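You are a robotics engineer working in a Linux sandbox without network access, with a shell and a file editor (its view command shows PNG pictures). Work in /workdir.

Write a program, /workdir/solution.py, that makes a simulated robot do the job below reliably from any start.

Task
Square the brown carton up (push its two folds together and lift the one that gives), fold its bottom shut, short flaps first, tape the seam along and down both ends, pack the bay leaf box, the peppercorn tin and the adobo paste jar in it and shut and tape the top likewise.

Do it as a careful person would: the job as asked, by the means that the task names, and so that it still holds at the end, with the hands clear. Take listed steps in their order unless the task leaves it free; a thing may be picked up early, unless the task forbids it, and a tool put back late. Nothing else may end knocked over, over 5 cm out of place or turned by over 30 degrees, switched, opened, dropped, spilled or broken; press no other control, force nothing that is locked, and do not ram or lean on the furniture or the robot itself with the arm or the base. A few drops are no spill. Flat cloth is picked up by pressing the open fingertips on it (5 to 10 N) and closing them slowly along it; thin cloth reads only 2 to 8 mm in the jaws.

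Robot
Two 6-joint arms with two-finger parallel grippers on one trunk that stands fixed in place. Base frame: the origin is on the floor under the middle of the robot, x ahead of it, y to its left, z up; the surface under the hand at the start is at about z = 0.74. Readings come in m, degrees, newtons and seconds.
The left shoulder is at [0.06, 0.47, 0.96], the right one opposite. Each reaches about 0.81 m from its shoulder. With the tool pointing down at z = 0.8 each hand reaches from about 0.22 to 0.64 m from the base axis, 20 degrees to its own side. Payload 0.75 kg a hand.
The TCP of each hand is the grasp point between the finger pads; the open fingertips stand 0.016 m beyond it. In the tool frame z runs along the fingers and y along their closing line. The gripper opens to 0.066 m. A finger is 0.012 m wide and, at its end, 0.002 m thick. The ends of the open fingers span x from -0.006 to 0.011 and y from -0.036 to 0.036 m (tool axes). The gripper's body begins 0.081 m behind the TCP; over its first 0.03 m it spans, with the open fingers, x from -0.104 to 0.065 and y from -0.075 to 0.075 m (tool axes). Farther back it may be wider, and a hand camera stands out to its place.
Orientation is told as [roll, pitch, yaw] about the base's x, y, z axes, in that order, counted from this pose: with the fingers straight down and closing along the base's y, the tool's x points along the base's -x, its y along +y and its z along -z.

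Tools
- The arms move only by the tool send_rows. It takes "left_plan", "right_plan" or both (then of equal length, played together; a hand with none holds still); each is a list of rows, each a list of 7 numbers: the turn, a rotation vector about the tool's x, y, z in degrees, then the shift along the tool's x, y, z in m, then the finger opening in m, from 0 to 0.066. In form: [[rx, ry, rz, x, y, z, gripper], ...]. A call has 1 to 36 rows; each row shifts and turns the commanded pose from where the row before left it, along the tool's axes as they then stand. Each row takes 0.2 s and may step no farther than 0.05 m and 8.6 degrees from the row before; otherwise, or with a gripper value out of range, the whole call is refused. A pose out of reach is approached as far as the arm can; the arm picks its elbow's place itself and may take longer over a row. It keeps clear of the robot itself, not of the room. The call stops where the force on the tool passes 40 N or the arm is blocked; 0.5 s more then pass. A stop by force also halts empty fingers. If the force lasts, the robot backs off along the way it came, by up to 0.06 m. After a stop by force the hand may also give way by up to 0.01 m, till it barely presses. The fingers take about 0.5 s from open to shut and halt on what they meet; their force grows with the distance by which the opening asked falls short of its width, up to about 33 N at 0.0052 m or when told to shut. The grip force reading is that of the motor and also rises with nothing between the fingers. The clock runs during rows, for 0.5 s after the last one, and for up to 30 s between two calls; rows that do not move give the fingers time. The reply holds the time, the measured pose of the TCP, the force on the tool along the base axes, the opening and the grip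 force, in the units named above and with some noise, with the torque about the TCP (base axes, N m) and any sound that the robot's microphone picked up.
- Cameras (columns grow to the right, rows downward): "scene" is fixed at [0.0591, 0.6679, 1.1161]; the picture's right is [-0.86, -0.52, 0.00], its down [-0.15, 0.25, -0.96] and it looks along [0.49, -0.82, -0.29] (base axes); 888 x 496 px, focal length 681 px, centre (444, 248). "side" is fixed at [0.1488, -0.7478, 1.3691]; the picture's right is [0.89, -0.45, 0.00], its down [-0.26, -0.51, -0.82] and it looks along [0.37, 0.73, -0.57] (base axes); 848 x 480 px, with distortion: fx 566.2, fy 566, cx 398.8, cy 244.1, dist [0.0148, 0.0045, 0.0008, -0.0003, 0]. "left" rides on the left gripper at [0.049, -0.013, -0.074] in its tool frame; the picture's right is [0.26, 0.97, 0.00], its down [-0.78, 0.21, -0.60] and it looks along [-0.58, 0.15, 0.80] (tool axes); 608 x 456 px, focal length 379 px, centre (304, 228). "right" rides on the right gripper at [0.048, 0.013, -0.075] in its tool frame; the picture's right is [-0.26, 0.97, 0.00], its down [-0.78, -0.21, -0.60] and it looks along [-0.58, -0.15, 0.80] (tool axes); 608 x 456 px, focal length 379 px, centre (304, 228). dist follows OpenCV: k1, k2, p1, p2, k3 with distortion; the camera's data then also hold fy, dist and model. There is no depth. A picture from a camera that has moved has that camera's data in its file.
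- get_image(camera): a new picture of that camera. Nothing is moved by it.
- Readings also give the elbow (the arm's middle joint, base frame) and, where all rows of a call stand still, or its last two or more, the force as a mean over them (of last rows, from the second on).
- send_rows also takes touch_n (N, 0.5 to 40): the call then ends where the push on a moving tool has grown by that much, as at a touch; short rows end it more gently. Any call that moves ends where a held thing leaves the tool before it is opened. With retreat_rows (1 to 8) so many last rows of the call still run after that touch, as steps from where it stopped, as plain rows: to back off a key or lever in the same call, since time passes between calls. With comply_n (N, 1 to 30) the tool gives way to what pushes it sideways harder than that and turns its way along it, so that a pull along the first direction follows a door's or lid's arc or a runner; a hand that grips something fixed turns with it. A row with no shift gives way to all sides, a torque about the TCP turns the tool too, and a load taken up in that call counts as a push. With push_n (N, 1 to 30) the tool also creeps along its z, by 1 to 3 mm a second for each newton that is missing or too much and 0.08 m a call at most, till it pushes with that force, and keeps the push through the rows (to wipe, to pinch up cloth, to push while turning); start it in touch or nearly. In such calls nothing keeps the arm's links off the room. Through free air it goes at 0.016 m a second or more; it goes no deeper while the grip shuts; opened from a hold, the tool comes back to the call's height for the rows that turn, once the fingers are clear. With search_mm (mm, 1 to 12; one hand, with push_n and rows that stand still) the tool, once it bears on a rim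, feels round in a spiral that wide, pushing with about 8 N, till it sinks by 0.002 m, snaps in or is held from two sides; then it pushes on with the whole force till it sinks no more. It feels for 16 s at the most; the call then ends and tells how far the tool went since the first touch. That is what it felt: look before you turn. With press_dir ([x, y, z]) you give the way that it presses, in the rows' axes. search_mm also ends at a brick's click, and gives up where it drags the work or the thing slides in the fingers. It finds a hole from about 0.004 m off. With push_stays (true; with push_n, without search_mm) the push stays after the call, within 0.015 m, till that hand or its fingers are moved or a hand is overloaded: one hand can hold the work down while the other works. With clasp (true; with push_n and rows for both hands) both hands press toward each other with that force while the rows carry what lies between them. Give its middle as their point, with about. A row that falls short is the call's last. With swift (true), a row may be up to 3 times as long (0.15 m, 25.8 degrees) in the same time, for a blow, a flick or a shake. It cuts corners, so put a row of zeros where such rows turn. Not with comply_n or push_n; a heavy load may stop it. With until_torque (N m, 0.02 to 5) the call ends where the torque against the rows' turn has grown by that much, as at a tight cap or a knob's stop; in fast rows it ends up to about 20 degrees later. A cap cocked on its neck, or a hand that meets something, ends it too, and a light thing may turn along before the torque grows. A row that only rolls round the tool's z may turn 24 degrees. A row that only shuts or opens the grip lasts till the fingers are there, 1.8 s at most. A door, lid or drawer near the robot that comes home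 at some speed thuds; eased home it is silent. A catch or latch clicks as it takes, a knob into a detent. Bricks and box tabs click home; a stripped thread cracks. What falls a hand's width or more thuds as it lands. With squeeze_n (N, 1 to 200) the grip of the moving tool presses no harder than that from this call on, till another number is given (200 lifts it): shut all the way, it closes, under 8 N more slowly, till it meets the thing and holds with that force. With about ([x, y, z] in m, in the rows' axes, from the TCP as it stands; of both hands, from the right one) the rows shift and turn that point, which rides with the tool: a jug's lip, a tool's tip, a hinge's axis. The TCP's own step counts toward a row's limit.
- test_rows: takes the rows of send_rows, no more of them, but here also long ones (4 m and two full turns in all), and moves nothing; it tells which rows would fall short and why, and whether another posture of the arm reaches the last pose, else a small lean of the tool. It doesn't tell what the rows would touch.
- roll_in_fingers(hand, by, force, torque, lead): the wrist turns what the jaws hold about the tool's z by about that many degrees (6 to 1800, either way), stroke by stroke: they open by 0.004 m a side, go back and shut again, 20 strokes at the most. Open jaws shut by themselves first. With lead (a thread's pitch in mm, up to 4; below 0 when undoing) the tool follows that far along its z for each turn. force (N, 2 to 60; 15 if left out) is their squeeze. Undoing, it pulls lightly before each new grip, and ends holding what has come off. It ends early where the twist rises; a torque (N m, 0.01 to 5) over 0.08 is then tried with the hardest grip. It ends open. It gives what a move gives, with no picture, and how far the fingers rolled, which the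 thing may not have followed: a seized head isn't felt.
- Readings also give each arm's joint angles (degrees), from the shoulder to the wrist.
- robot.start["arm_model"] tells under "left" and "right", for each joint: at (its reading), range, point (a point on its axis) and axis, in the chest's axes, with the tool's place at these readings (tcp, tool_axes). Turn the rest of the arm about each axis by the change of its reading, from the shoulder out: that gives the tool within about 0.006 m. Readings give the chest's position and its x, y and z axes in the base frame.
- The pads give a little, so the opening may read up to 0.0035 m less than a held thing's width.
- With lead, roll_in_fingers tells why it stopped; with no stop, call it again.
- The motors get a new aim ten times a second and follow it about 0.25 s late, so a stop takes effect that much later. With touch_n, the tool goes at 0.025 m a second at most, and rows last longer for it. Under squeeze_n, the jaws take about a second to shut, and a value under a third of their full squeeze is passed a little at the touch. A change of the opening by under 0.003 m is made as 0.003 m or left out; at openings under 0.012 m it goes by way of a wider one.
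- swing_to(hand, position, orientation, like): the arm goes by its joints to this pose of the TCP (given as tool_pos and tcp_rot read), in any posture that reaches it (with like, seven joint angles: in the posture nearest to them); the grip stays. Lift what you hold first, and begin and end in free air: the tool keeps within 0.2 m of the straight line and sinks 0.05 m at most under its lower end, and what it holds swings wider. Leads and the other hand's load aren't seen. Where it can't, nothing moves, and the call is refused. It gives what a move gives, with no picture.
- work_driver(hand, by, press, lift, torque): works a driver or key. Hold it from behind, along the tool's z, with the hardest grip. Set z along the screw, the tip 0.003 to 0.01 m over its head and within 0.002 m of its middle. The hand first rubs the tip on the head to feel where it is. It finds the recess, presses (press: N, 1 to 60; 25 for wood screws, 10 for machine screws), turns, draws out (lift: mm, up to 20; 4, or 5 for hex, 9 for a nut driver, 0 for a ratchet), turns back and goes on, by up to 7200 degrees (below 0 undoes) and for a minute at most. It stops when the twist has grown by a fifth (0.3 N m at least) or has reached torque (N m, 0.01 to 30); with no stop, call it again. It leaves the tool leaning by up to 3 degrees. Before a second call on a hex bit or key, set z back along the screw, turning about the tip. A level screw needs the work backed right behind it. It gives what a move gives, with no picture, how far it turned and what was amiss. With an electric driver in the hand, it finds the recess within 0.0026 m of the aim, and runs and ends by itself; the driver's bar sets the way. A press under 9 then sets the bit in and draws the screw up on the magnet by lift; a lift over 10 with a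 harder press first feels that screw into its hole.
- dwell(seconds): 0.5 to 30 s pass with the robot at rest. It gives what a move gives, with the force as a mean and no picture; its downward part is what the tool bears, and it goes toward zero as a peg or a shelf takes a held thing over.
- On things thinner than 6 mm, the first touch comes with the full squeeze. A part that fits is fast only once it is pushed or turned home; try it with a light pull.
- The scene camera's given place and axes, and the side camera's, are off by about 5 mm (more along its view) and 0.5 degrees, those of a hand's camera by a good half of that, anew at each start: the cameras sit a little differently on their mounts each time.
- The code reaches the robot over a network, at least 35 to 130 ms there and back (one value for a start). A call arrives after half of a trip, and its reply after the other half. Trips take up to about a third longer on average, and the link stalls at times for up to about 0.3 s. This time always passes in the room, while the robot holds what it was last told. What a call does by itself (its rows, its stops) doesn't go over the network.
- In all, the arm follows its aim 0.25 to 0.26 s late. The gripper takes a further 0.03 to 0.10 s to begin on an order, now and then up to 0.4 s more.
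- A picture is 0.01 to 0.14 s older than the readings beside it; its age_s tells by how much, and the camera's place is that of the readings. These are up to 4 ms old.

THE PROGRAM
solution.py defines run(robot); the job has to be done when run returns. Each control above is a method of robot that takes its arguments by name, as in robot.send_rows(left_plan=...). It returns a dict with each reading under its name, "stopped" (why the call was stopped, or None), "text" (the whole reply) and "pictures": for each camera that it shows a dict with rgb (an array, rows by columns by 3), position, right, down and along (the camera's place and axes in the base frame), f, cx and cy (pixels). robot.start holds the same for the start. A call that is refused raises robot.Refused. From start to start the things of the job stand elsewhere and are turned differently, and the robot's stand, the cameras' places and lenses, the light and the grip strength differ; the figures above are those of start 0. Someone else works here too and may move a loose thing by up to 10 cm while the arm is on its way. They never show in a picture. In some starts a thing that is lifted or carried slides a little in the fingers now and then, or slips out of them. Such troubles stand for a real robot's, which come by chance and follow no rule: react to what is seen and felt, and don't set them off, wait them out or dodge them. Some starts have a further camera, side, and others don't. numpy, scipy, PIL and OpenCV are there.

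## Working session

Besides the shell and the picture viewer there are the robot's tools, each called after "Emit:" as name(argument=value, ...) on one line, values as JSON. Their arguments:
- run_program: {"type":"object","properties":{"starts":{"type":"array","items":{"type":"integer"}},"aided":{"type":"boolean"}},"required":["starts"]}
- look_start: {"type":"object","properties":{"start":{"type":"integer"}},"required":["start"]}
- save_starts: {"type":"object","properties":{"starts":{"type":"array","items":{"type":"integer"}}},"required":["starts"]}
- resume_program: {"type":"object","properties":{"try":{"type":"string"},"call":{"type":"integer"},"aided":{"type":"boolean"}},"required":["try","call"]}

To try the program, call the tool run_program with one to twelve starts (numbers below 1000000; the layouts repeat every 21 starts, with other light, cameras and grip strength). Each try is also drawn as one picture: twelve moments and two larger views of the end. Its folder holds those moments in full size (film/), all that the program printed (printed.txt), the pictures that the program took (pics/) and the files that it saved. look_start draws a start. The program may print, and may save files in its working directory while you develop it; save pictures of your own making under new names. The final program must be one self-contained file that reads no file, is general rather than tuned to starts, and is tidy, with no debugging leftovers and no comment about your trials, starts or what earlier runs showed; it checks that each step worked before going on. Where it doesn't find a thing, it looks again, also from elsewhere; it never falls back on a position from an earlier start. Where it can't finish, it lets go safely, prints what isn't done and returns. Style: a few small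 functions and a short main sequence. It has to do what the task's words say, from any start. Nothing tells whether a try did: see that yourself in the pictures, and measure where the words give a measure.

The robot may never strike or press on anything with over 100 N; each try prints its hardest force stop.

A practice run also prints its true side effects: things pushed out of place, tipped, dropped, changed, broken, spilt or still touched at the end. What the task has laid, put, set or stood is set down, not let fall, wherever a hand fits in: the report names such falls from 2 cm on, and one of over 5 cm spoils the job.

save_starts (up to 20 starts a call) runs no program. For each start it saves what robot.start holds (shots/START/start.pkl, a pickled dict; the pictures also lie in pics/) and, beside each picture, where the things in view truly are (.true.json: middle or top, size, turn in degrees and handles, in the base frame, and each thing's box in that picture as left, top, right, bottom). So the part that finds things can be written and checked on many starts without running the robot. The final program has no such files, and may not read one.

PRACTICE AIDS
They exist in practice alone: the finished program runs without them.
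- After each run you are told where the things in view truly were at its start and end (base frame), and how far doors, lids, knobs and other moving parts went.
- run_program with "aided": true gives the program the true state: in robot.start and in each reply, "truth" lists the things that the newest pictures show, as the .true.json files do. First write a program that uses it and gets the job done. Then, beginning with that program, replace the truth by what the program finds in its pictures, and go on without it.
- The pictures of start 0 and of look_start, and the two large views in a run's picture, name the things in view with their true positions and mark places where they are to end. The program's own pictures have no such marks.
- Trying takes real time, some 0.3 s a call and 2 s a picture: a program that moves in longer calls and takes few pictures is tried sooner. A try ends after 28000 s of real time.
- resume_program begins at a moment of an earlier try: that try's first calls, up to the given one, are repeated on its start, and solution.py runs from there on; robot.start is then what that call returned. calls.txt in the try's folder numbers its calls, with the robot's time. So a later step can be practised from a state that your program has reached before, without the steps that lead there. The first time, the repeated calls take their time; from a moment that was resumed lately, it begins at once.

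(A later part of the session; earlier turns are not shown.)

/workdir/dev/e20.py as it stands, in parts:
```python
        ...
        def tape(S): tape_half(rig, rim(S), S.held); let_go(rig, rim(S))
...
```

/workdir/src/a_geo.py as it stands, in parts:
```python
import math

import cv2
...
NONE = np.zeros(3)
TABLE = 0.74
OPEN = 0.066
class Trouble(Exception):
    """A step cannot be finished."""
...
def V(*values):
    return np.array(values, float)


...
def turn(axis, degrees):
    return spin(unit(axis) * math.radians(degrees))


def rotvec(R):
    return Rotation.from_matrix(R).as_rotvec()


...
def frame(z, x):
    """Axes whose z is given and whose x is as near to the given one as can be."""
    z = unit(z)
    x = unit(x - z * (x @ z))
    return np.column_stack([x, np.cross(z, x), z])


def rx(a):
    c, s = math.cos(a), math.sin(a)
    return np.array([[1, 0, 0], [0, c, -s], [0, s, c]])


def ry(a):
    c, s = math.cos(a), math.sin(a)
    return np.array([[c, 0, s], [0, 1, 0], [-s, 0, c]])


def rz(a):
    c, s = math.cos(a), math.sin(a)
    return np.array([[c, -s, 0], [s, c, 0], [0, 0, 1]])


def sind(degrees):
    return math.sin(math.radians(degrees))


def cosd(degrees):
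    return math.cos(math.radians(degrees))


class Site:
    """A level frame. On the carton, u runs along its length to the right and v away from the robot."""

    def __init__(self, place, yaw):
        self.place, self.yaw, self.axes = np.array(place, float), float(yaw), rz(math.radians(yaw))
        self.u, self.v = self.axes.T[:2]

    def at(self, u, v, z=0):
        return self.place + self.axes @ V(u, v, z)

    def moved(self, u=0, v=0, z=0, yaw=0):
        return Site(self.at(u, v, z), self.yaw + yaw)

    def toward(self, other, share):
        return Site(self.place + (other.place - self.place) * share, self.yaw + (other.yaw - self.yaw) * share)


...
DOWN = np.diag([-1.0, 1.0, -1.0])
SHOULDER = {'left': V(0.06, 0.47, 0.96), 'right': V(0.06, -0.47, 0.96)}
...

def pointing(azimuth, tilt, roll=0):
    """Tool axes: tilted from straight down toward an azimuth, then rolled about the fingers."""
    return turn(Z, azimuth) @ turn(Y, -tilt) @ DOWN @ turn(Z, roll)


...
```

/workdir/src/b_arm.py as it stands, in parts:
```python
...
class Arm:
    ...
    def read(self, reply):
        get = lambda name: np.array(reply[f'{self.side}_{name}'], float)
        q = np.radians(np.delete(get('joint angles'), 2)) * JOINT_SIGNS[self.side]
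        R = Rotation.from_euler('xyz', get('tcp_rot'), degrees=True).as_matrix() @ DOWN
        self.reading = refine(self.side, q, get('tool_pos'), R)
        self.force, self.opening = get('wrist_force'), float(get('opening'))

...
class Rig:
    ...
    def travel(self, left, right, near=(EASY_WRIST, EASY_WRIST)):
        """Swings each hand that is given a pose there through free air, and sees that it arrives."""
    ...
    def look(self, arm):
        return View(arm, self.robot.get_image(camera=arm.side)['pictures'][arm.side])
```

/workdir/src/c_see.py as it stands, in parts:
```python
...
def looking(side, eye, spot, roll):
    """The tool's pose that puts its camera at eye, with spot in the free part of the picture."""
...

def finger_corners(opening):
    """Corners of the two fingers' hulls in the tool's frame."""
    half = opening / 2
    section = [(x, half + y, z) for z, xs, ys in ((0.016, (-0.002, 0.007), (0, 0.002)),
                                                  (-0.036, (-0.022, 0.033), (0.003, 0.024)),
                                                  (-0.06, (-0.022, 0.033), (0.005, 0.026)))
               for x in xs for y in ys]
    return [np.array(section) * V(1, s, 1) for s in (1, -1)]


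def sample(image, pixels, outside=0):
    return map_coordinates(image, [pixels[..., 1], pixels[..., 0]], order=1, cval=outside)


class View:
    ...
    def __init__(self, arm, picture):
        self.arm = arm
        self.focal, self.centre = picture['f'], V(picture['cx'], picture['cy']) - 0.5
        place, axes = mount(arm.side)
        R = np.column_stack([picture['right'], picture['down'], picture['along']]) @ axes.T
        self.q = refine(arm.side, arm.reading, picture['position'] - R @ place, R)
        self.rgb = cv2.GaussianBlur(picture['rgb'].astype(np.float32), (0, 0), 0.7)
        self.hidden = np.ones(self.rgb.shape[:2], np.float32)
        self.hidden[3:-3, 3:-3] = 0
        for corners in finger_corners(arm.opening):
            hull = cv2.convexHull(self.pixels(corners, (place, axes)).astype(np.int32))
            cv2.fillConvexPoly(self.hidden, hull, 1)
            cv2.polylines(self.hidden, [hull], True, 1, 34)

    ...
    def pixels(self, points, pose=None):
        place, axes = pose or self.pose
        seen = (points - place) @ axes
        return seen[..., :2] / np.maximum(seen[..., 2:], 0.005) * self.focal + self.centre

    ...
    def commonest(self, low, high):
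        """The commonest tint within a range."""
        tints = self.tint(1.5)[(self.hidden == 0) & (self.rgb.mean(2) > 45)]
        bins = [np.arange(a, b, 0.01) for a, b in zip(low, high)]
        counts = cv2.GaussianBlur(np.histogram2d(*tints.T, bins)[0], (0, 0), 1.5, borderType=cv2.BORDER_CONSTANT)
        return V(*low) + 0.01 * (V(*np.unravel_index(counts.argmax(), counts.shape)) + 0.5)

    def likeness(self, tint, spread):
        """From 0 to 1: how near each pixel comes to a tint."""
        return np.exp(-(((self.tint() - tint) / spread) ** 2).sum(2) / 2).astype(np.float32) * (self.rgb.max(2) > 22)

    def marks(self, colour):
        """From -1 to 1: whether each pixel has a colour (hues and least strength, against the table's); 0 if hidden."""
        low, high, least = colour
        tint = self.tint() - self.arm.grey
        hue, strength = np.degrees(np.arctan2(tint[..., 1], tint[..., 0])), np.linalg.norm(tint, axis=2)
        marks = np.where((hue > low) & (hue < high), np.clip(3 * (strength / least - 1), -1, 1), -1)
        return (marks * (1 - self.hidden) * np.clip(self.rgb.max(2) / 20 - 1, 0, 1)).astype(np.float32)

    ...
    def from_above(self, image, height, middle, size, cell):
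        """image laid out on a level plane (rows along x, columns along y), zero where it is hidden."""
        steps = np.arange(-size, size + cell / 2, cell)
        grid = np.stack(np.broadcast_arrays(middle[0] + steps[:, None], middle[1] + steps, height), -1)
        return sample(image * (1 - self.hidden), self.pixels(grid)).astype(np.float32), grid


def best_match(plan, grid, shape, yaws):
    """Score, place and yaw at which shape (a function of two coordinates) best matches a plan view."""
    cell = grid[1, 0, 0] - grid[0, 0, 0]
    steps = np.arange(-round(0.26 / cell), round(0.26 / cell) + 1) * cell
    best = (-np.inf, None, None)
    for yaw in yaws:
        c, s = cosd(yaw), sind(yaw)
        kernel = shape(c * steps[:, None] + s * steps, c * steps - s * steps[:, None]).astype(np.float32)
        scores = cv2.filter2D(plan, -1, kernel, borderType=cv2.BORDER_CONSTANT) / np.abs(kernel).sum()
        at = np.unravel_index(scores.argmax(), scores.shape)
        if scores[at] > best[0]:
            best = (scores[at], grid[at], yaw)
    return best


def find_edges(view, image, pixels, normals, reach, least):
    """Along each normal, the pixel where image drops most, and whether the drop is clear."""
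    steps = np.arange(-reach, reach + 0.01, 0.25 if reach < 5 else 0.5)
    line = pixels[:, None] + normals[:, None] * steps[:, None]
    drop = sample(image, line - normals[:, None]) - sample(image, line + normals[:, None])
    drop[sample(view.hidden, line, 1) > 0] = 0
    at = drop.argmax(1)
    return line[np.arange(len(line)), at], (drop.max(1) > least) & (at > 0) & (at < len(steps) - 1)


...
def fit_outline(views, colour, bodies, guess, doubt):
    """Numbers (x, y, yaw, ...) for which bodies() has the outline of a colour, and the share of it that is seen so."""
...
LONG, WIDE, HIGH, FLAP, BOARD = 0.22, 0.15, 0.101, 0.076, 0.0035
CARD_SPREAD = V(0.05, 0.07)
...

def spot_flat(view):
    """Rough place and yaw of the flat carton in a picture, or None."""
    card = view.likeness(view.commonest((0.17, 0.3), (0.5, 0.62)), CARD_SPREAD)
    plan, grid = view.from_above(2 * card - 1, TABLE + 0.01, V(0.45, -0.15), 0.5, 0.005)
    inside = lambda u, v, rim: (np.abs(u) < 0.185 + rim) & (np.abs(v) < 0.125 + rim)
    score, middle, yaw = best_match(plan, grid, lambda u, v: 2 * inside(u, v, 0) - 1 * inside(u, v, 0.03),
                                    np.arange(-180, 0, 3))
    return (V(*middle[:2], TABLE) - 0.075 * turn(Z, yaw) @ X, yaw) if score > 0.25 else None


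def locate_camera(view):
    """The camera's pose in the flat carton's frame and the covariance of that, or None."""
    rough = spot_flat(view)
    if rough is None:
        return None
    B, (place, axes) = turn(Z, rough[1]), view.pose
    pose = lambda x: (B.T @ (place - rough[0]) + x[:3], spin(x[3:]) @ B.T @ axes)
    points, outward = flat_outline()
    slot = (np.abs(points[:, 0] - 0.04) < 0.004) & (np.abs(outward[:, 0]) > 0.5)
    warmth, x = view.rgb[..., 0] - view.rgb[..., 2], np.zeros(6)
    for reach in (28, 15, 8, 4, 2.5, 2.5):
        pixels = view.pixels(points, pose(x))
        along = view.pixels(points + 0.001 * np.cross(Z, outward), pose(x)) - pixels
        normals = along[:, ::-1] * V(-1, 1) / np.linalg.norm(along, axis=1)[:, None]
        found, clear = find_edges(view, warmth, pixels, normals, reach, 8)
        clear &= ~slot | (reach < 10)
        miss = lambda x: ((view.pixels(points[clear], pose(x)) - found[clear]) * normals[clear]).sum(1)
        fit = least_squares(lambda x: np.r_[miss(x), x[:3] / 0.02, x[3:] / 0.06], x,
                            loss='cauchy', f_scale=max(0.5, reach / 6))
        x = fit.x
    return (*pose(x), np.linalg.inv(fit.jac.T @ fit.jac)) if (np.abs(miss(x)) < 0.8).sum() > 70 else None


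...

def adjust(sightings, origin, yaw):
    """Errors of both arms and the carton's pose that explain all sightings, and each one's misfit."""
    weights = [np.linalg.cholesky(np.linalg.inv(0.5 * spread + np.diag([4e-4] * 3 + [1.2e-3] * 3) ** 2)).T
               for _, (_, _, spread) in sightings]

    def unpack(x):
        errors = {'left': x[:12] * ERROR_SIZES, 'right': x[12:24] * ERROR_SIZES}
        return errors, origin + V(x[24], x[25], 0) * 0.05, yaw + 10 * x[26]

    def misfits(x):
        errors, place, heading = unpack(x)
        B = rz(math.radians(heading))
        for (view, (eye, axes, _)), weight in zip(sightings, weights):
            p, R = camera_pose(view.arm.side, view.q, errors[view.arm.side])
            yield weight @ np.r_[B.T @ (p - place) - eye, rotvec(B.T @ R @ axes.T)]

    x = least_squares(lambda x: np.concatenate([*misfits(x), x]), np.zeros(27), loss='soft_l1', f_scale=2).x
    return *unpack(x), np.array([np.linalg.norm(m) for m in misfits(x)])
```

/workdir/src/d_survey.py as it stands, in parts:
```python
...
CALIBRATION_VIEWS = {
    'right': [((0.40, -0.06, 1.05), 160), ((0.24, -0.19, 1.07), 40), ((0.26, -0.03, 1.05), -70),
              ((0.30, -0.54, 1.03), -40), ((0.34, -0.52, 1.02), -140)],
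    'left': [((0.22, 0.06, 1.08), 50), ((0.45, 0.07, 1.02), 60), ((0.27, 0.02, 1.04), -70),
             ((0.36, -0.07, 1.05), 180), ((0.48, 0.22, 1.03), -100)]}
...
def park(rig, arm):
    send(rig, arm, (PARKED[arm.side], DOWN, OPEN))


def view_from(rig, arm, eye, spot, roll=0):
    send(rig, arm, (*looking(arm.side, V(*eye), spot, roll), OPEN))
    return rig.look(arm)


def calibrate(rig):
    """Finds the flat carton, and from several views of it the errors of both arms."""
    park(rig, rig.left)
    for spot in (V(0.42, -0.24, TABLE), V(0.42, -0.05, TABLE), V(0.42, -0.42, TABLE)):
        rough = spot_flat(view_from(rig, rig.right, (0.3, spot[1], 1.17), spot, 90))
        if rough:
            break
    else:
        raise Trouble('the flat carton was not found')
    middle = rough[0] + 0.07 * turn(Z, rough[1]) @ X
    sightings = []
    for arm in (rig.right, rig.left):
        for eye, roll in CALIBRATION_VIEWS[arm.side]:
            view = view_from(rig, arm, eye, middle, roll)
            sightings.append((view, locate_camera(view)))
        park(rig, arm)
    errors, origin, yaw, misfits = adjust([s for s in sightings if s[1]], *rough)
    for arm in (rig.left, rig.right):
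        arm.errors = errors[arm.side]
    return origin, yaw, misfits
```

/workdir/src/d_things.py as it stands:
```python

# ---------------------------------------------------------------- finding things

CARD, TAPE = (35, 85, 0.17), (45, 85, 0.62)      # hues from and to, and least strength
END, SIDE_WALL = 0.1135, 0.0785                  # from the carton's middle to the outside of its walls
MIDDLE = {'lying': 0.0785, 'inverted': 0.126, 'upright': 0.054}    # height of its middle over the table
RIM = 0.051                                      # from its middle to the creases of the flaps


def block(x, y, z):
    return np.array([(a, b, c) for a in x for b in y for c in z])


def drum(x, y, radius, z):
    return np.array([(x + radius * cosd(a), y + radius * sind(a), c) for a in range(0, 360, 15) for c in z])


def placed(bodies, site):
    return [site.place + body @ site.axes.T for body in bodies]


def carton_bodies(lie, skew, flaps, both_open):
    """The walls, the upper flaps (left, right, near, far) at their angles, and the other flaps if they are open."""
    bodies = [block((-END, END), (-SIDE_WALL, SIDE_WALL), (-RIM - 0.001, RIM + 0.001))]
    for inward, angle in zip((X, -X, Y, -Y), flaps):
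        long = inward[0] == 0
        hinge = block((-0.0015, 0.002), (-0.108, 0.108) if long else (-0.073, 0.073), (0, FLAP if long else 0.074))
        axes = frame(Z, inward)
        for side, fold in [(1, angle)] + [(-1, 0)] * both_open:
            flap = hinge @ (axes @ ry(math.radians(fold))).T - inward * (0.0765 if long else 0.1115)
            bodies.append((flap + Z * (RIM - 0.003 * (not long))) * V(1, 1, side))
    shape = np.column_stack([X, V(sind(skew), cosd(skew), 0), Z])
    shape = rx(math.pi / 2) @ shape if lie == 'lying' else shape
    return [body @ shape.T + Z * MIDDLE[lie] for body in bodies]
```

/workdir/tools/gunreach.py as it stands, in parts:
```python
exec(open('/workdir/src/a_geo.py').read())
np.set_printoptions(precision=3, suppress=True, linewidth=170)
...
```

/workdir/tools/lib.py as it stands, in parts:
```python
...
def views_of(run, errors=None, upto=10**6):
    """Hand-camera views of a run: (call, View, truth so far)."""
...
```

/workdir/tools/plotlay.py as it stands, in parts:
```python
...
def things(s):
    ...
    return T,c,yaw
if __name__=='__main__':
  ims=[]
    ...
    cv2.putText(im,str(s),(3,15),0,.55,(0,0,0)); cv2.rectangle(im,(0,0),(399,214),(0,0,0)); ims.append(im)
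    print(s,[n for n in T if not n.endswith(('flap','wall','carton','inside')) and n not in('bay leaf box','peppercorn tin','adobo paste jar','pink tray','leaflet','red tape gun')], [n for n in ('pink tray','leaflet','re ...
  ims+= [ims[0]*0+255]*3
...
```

View /workdir/view/a.png

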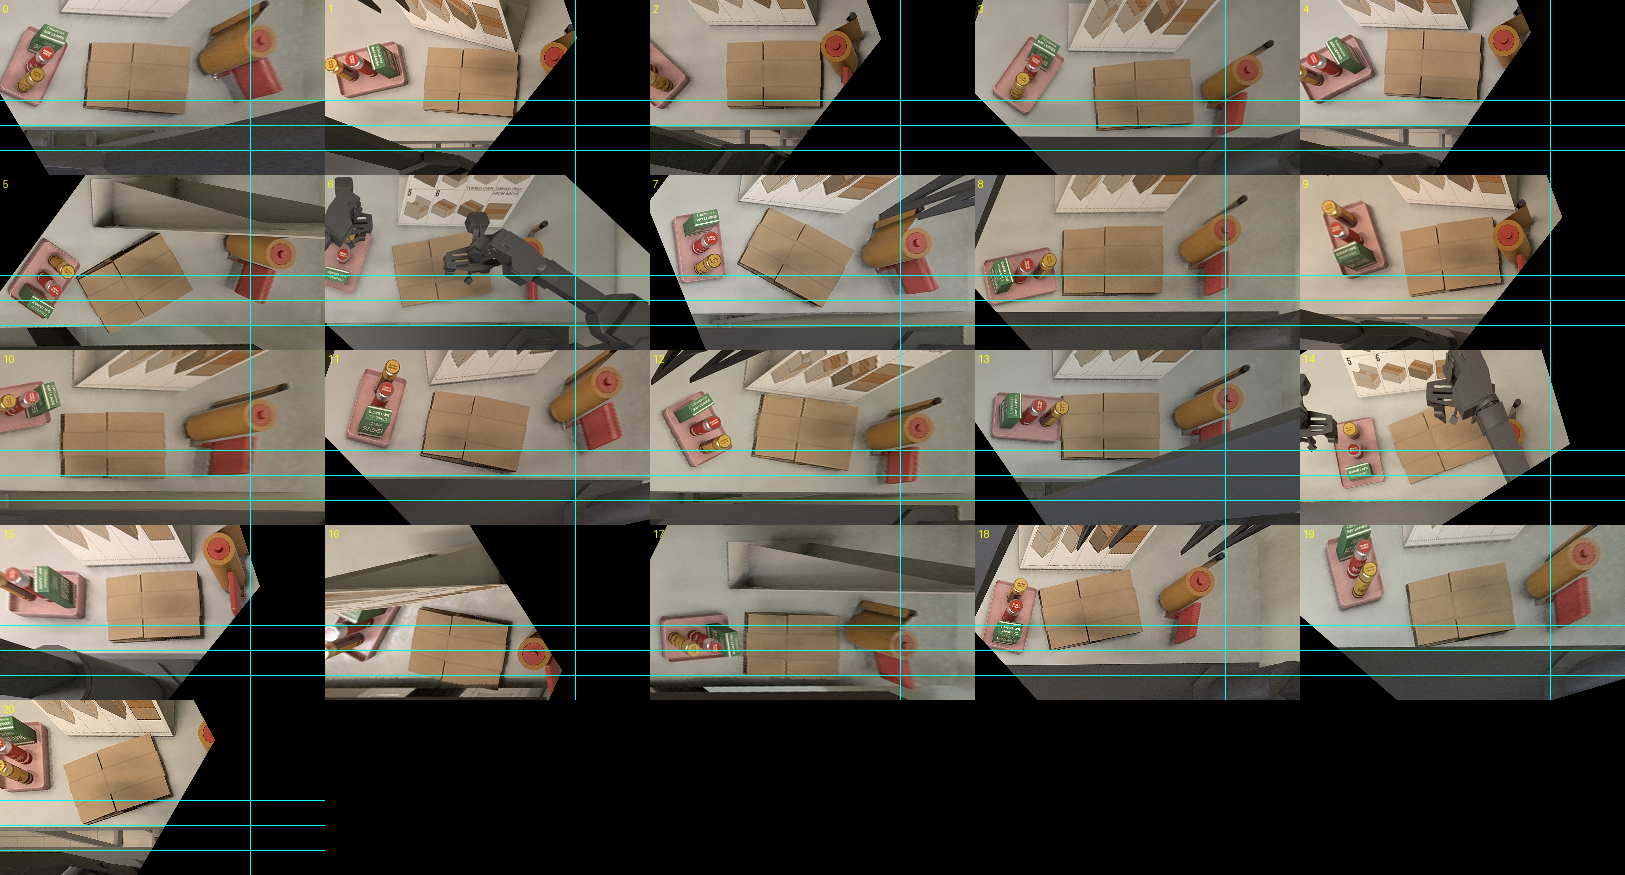

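```bash
cd /workdir && cp -r src old/src_064 && python3 - <<'E'
import re
def sub(f,a,b,n=1):
    s=open(f).read(); assert a in s,(f,a); open(f,'w').write(s.replace(a,b) if n==0 else s.replace(a,b,n))
def between(f,a,b,new):
    s=open(f).read(); i=s.index(a); j=s.index(b,i) if b else len(s); open(f,'w').write(s[:i]+new+s[j:])
sub('src/a_geo.py','import math\n','import itertools\nimport math\nfrom collections import namedtuple\n')
sub('src/a_geo.py','class Site:','''def heading(azimuth):
    return V(cosd(azimuth), sind(azimuth), 0)


def bearing(vector):
    return math.degrees(math.atan2(vector[1], vector[0]))


def block(x, y, z):
    return np.array(list(itertools.product(x, y, z)))


def drum(x, y, radius, z):
    return np.array([V(x, y, height) + radius * heading(azimuth) for azimuth in range(0, 360, 15) for height in z])


class Site:''')
sub('src/a_geo.py','''    def toward(self''','''    def points(self, local):
        return self.place + local @ self.axes.T

    def near(self, other, distance, degrees):
        return np.linalg.norm(self.place - other.place) < distance and abs(self.yaw - other.yaw) < degrees

    def toward(self''')
sub('src/a_geo.py',"return turn(Z, azimuth) @ turn(Y, -tilt) @ DOWN @ turn(Z, roll)","return rz(math.radians(azimuth)) @ ry(math.radians(-tilt)) @ DOWN")
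sub('src/a_geo.py',"def pointing(azimuth, tilt, roll=0):\n    \"\"\"Tool axes: tilted from straight down toward an azimuth, then rolled about the fingers.","def pointing(azimuth, tilt):\n    \"\"\"Tool axes: tilted from straight down toward an azimuth.")
between('src/c_see.py','def finger_corners','def sample','''def finger_points(opening):
    """Points on the hull of each finger, in the tool's frame."""
    finger = np.vstack([block((-0.002 - 0.02 * t, 0.007 + 0.026 * t), opening / 2 + V(0.003 * t, 0.002 + 0.022 * t), [z])
                        for t, z in ((0, 0.016), (0.25, 0.003), (0.5, -0.01), (1, -0.036), (1, -0.06))])
    return finger, finger * V(1, -1, 1)


''')
sub('src/c_see.py','finger_corners(arm.opening)','finger_points(arm.opening)')
between('src/c_see.py','def best_match','def find_edges','''def best_match(plan, grid, bodies, yaws, rim):
    """Score and site at which the ground plan of convex bodies, with a rim of something else, best matches a plan view."""
    cell = grid[1, 0, 0] - grid[0, 0, 0]
    half = round((np.linalg.norm(np.vstack(bodies)[:, :2], axis=1).max() + rim) / cell)
    best = (-np.inf, None)
    for yaw in yaws:
        shape = np.zeros((2 * half + 1,) * 2, np.float32)
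        for body in bodies:
            cells = Site(NONE, yaw).points(body)[:, 1::-1] / cell + half
            cv2.fillConvexPoly(shape, cv2.convexHull((cells * 16).astype(np.int32)), 1, shift=4)
        kernel = 2 * shape - cv2.dilate(shape, cv2.getStructuringElement(cv2.MORPH_ELLIPSE, (2 * round(rim / cell) + 1,) * 2))
        scores = cv2.filter2D(plan, -1, kernel, borderType=cv2.BORDER_CONSTANT) / np.abs(kernel).sum()
        at = np.unravel_index(scores.argmax(), scores.shape)
        if scores[at] > best[0]:
            best = (scores[at], Site(V(*grid[at][:2], TABLE), yaw))
    return best


''')
between('src/c_see.py','def spot_flat','def locate_camera','''def spot_flat(view):
    """The flat carton's rough site in a picture, or None."""
    card = view.likeness(view.commonest((0.17, 0.3), (0.5, 0.62)), CARD_SPREAD)
    plan, grid = view.from_above(2 * card - 1, TABLE + 0.01, V(0.45, -0.15), 0.5, 0.005)
    score, middle = best_match(plan, grid, [block((-0.183, 0.183), (-0.123, 0.123), [0])], range(-180, 0, 3), 0.03)
    return middle.moved(u=-0.075) if score > 0.25 else None


''')
sub('src/c_see.py','B, (place, axes) = turn(Z, rough[1]), view.pose','B, (place, axes) = rough.axes, view.pose')
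sub('src/c_see.py','(place - rough[0])','(place - rough.place)')
sub('src/c_see.py','def adjust(sightings, origin, yaw):\n    """Errors of both arms and the carton\'s pose','def adjust(sightings, rough):\n    """Errors of both arms and the carton\'s site')
sub('src/c_see.py','return errors, origin + V(x[24], x[25], 0) * 0.05, yaw + 10 * x[26]','return errors, rough.moved(0.05 * x[24], 0.05 * x[25], 0, 10 * x[26])')
sub('src/c_see.py','''        errors, place, heading = unpack(x)
        B = rz(math.radians(heading))
''','''        errors, flat = unpack(x)
''')
sub('src/c_see.py','np.r_[B.T @ (p - place) - eye, rotvec(B.T @ R @ axes.T)]','np.r_[(p - flat.place) @ flat.axes - eye, rotvec(flat.axes.T @ R @ axes.T)]')
between('src/d_survey.py','def calibrate',None,'''def calibrate(rig):
    """Finds the flat carton, and from several views of it the errors of both arms. Returns its site and the views."""
    park(rig, rig.left)
    for y in (-0.24, -0.05, -0.42, -0.24):
        rough = spot_flat(view_from(rig, rig.right, (0.3, y, 1.17), V(0.42, y, TABLE), 90))
        if not rough:
            continue
        views = []
        for arm in (rig.right, rig.left):
            own = [view_from(rig, arm, eye, rough.at(0.07, 0), roll) for eye, roll in CALIBRATION_VIEWS[arm.side]]
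            arm.grey = np.median([view.commonest((-0.12, -0.05), (0.2, 0.3)) for view in own], axis=0)
            views += own
            park(rig, arm)
        sightings = [(view, found) for view in views if (found := locate_camera(view))]
        errors, flat, misfits = adjust(sightings, rough)
        say('    misfits', misfits.round(1), errors)
        if (misfits < 8).sum() >= 8:
            for arm in rig.arms:
                arm.errors = errors[arm.side]
            return flat, views
    raise Trouble('the flat carton was not found')
''')
open('src/d_things.py','w').write('''

# ---------------------------------------------------------------- finding things

END, SIDE_WALL = 0.1135, 0.0785                  # from the carton's middle to the outside of its walls
MIDDLE = {'lying': 0.0785, 'inverted': 0.126, 'upright': 0.054}    # height of its middle over the table
RIM = 0.051                                      # from its middle to the creases of the flaps
CARD, TAPE = (35, 85, 0.17), (45, 85, 0.62)      # colours: hues from and to, and least strength

# bodies: the parts that have the colour; hull: half length, half width, rounding and height; period: of its yaw
Kind = namedtuple('Kind', 'name colour bodies hull period')
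BAY = Kind('bay leaf box', (115, 165, 0.07), [block((-0.045, 0.045), (-0.025, 0.025), (0.004, 0.04))],
           (0.045, 0.025, 0, 0.04), 180)
TIN = Kind('peppercorn tin', (-8, 22, 0.5), [drum(0, 0, 0.022, [0.044])], (0, 0, 0.0265, 0.045), 0)
JAR = Kind('adobo paste jar', (64, 92, 0.5), [drum(0, 0, 0.025, (0.036, 0.044))], (0, 0, 0.0265, 0.045), 0)
TRAY = Kind('tray', (-25, 22, 0.16), [block((-0.085, 0.085), (-0.13, 0.13), (0, 0.013))], (0.07, 0.115, 0.015, 0.014), 180)
GUN = Kind('tape gun', (-8, 76, 0.55), [drum(0.036, 0.01, 0.054, (0.005, 0.053)),
                                         block((-0.153, -0.026), (-0.028, -0.007), (0.014, 0.044))],
           (0.124, 0.033, 0.03, 0.06), 360)
BOX = Kind('carton', CARD, None, (END, SIDE_WALL, 0.005, 0.185), 180)


def find(views, kind, middle, size):
    """The site of a thing within a square round a middle, or None."""
    height = TABLE + np.vstack(kind.bodies)[:, 2].max()
    plans, grids = zip(*[view.from_above(view.marks(kind.colour), height, middle, size, 0.004) for view in views])
    plan = sum(plans) / np.maximum(1, sum(np.abs(plan) for plan in plans))
    yaws = np.arange(-kind.period / 2, kind.period / 2 + 1, 10)
    score, rough = best_match(plan, grids[0], kind.bodies, yaws, 0.012)
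    if score < 0.2:
        say('      not found', kind.name, '%.2f' % score)
        return None
    site = lambda x: Site(V(x[0], x[1], TABLE), x[2])
    x, share = fit_outline(views, kind.colour, lambda x: [site(x).points(body) for body in kind.bodies],
                           (*rough.place[:2], rough.yaw), (0.02, 0.02, 15 * (kind.period > 0)))
    told(kind, site(x), 'score %.2f share %.2f' % (score, share))
    return site(x) if share > 0.3 else None


def look_for(rig, arm, kind, near):
    """Finds a thing from two sides above its last site; failing that, from higher up and from round about."""
    views = []
    for du, dv, height in ((0, 0, 0), (0, 0, 0), (0, 0, 0.1), (0, 0.12, 0.1), (0, -0.12, 0.1), (-0.12, 0, 0.1), (0.12, 0, 0.1)):
        spot = near.place + V(du, dv, 0.03)
        away = (spot - SHOULDER[arm.side]) * V(1, 1, 0)
        distance = np.clip(np.linalg.norm(away) - 0.05, 0.3, 0.56)
        eye = SHOULDER[arm.side] + distance * heading(bearing(away) + 6 * (-1) ** len(views))
        eye[2] = TABLE + 0.27 + height + kind.hull[0]
        views.append(view_from(rig, arm, eye, spot, bearing(away)))
        if len(views) > 1 and (site := find(views[-2:], kind, spot, 0.16 + kind.hull[0])):
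            return site
    raise Trouble(f'the {kind.name} was not found')


def carton_bodies(lie, skew, flaps, both_open):
    """The walls, the upper flaps (left, right, near, far) at their angles, and the other flaps if they are open."""
    bodies = [block((-END, END), (-SIDE_WALL, SIDE_WALL), (-RIM - 0.001, RIM + 0.001))]
    for azimuth, angle in zip((0, 180, 90, -90), flaps):
        half, reach, sunk = (0.108, 0.0765, 0) if azimuth % 180 else (0.073, 0.1115, 0.003)
        for side, fold in [(1, angle)] + [(-1, 0)] * both_open:
            flap = block((-0.002, 0.0015), (-half, half), (0, FLAP)) @ ry(math.radians(fold)).T
            bodies.append(Site(NONE, azimuth).points(flap + V(-reach, 0, RIM - sunk)) * V(1, 1, side))
    shape = np.column_stack([X, heading(90 - skew), Z])
    shape = rx(-math.pi / 2) @ shape if lie == 'lying' else shape
    return [body @ shape.T + Z * MIDDLE[lie] for body in bodies]


def box_views(rig, arms, site, lie):
    """Pictures of the carton from above its left and its right end."""
    eyes = {rig.left: V(-0.09, 0.2, 0.36), rig.right: V(-0.05, -0.22, 0.36)}
    spot = site.at(0, 0, MIDDLE[lie] + 0.02)
    rig.travel(*[(*looking(arm.side, spot + eyes[arm], spot, bearing(-eyes[arm])), OPEN) if arm in arms else None
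                 for arm in rig.arms])
    return [rig.look(arm) for arm in arms]


def fit_box(views, site, lie, flaps, both_open):
    """The carton's site, skew and flap angles, and the share of its outline that agrees with them."""
    at = lambda x: Site(V(x[0], x[1], TABLE), x[2])
    x, share = fit_outline(views, CARD, lambda x: [at(x).points(body) for body in carton_bodies(lie, x[3], x[4:], both_open)],
                           (*site.place[:2], site.yaw, 0, *flaps), (0.05, 0.05, 20, both_open * (6 if lie == 'lying' else 0.7), 8, 8, 8, 8))
    return at(x), x[3], x[4:], share


def tape_gaps(views, rim):
    """How much of the right half of the seam, and of the end wall below it, shows no tape."""
    seam = [(u, 0, 0.003) for u in np.arange(-0.004, 0.106, 0.004)]
    wall = [(END, 0, -z) for z in np.arange(0.008, 0.04, 0.004)]
    view = views[-1]
    taped = view.marks(TAPE)
    across = lambda line: np.array([sample(taped, view.pixels(rim.points(np.array(line) + Y * v))) for v in (-0.009, 0.009)])
    return [0.004 * (across(line).min(0) < 0).sum() for line in (seam, wall)]


def bare_depth(view, middle):
    """How far ahead the table is bare behind a point, short of anything coloured that stands there."""
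    plan, grid = view.from_above(view.marks((-180, 180, 0.13)), TABLE, middle, 0.2, 0.004)
    strip = plan[:, np.abs(grid[0, :, 1] - middle[1]) < 0.085]
    taken = ((strip >= 0).mean(1) > 0.15) & (grid[:, 0, 0] > middle[0])
    return grid[taken, 0, 0].min(initial=middle[0] + 0.2) - 0.045
''')
E
cat > /tmp/a.py <<'E'
exec(open('/workdir/tools/plotlay.py').read().split("if __name__")[0])
say=print
def told(kind,site,txt):
    t=T[{'tray':'pink tray','tape gun':'red tape gun'}.get(kind.name,kind.name)]; d=(site.place-t['centre'])[:2]*1000
    print('  ',kind.name[:5],d.round(),round((site.yaw-t['yaw']+90)%180-90) if kind.period else '',txt.replace('score ','').replace('share ',''),end=';')
for s in (10,5,31,16,18,26,6,27,8,20,52,48):
    T,c,yaw=things(s%21)
    vs=[v for _,v,_ in views_of(f'008_start{s}',upto=29)]
    for h in('left','right'):
        g=np.median([v.commonest((-0.12,-0.05),(0.2,0.3)) for v in vs if v.arm.side==h],0)
        for v in vs:
            if v.arm.side==h: v.arm.grey=g
    t=time.time(); f=spot_flat(vs[0]); print('\n',s,((f.place-c)*1000).round()[:2],f.yaw-yaw,end='')
    tray=find(vs,TRAY,V(.48,.2),.35); find(vs,GUN,V(.45,-.55),.35)
    for k in (BAY,TIN,JAR): find(vs,k,tray.place,.16)
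    print(' t %.1f'%(time.time()-t),end='')
E
python3 /tmp/a.py
```

```text
 10 [-8.  3.] 4.0   tray [-4.  6.] 2 0.37 0.82;   tape  [6. 2.] 0 0.56 0.78;   bay l [1. 3.] 1 0.61 0.52;   peppe [-4.  6.]  0.79 0.98;   adobo [-3.  9.]  0.76 0.73; t 4.1
 5 [-6. -0.] 0.0   tray [-1.  1.] 0 0.40 0.84;   tape  [ 0. -1.] -1 0.54 0.91;   bay l [-3.  1.] 0 0.52 0.65;   peppe [-0.  0.]  0.67 1.00;   adobo [-1.  1.]  0.76 0.72; t 3.6
 31 [-8.  3.] 4.0   tray [-3.  7.] 1 0.38 0.83;   tape  [7. 2.] 0 0.56 0.79;   bay l [4. 2.] -8 0.63 0.54;   peppe [-3.  6.]  0.78 0.96;   adobo [-2.  9.]  0.76 0.71; t 3.9
 16 [-0. -3.] 1.0   tray [2. 3.] 0 0.48 0.83;   tape  [ 8. -0.] 0 0.52 0.81;   bay l [1. 3.] 0 0.74 0.62;   peppe [3. 3.]  0.74 1.00;   adobo [-0.  4.]  0.67 0.68; t 3.7
 18 [-1.  1.] 2.0   tray [-1.  2.] 1 0.46 0.78;   tape  [13. 29.] -50 0.53 0.40;   bay l [-4.  2.] 0 0.44 0.85;   peppe [-2.  1.]  0.70 0.83;   adobo [-0.  2.]  0.75 0.60; t 3.4
 26 [-6. -0.] 0.0   tray [-2.  2.] 0 0.42 0.83;   tape  [-1. -0.] -1 0.54 0.93;   bay l [-16.   5.] 13 0.42 0.57;   peppe [-1.  1.]  0.67 1.00;   adobo [-2.  1.]  0.75 0.68; t 3.6
 6 [-4. -3.] 0.0   tray [-6.  0.] 0 0.41 0.82;   tape  [-3. -3.] -1 0.54 0.84;   bay l [-5. -2.] 0 0.72 0.72;   peppe [-4.  0.]  0.73 1.00;   adobo [-5.  1.]  0.79 0.75; t 3.5
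 27 [-4. -3.] 0.0   tray [-7.  1.] 0 0.41 0.82;   tape  [-2. -3.] -1 0.54 0.81;   bay l [-6. -2.] 0 0.72 0.63;   peppe [-5. -0.]  0.76 1.00;   adobo [-5.  1.]  0.82 0.69; t 3.5
 8 [-9. -0.] 3.0   tray [-2.  0.] 0 0.43 0.90;   tape  [13. 41.] -72 0.53 0.43;   bay l [-4.  0.] -1 0.62 0.85;   peppe [-2. -0.]  0.66 1.00;   adobo [-2. -0.]  0.82 0.87; t 3.5
 20 [ 9. -2.] -1.0   tray [12. -1.] -1 0.31 0.76;   tape  [ 7. -6.] -1 0.52 0.89;   bay l [48. 24.] -11 0.71 0.50;   peppe [10. -1.]  0.79 0.88;   adobo [11. -1.]  0.78 0.72; t 3.5
 52 [-8.  3.] 4.0   tray [-3.  7.] 2 0.38 0.81;   tape  [7. 3.] 0 0.56 0.79;   bay l [3. 3.] -8 0.61 0.51;   peppe [-3.  7.]  0.79 0.98;   adobo [-3.  9.]  0.77 0.62; t 3.9
 48 [-4. -3.] 0.0   tray [-6. -0.] 0 0.41 0.75;   tape  [ 65. -14.] -51 0.55 0.59;   bay l [-4.  2.] 0 0.70 0.64;   peppe [-4. -1.]  0.74 1.00;   adobo [-4.  1.]  0.80 0.69; t 3.7
```

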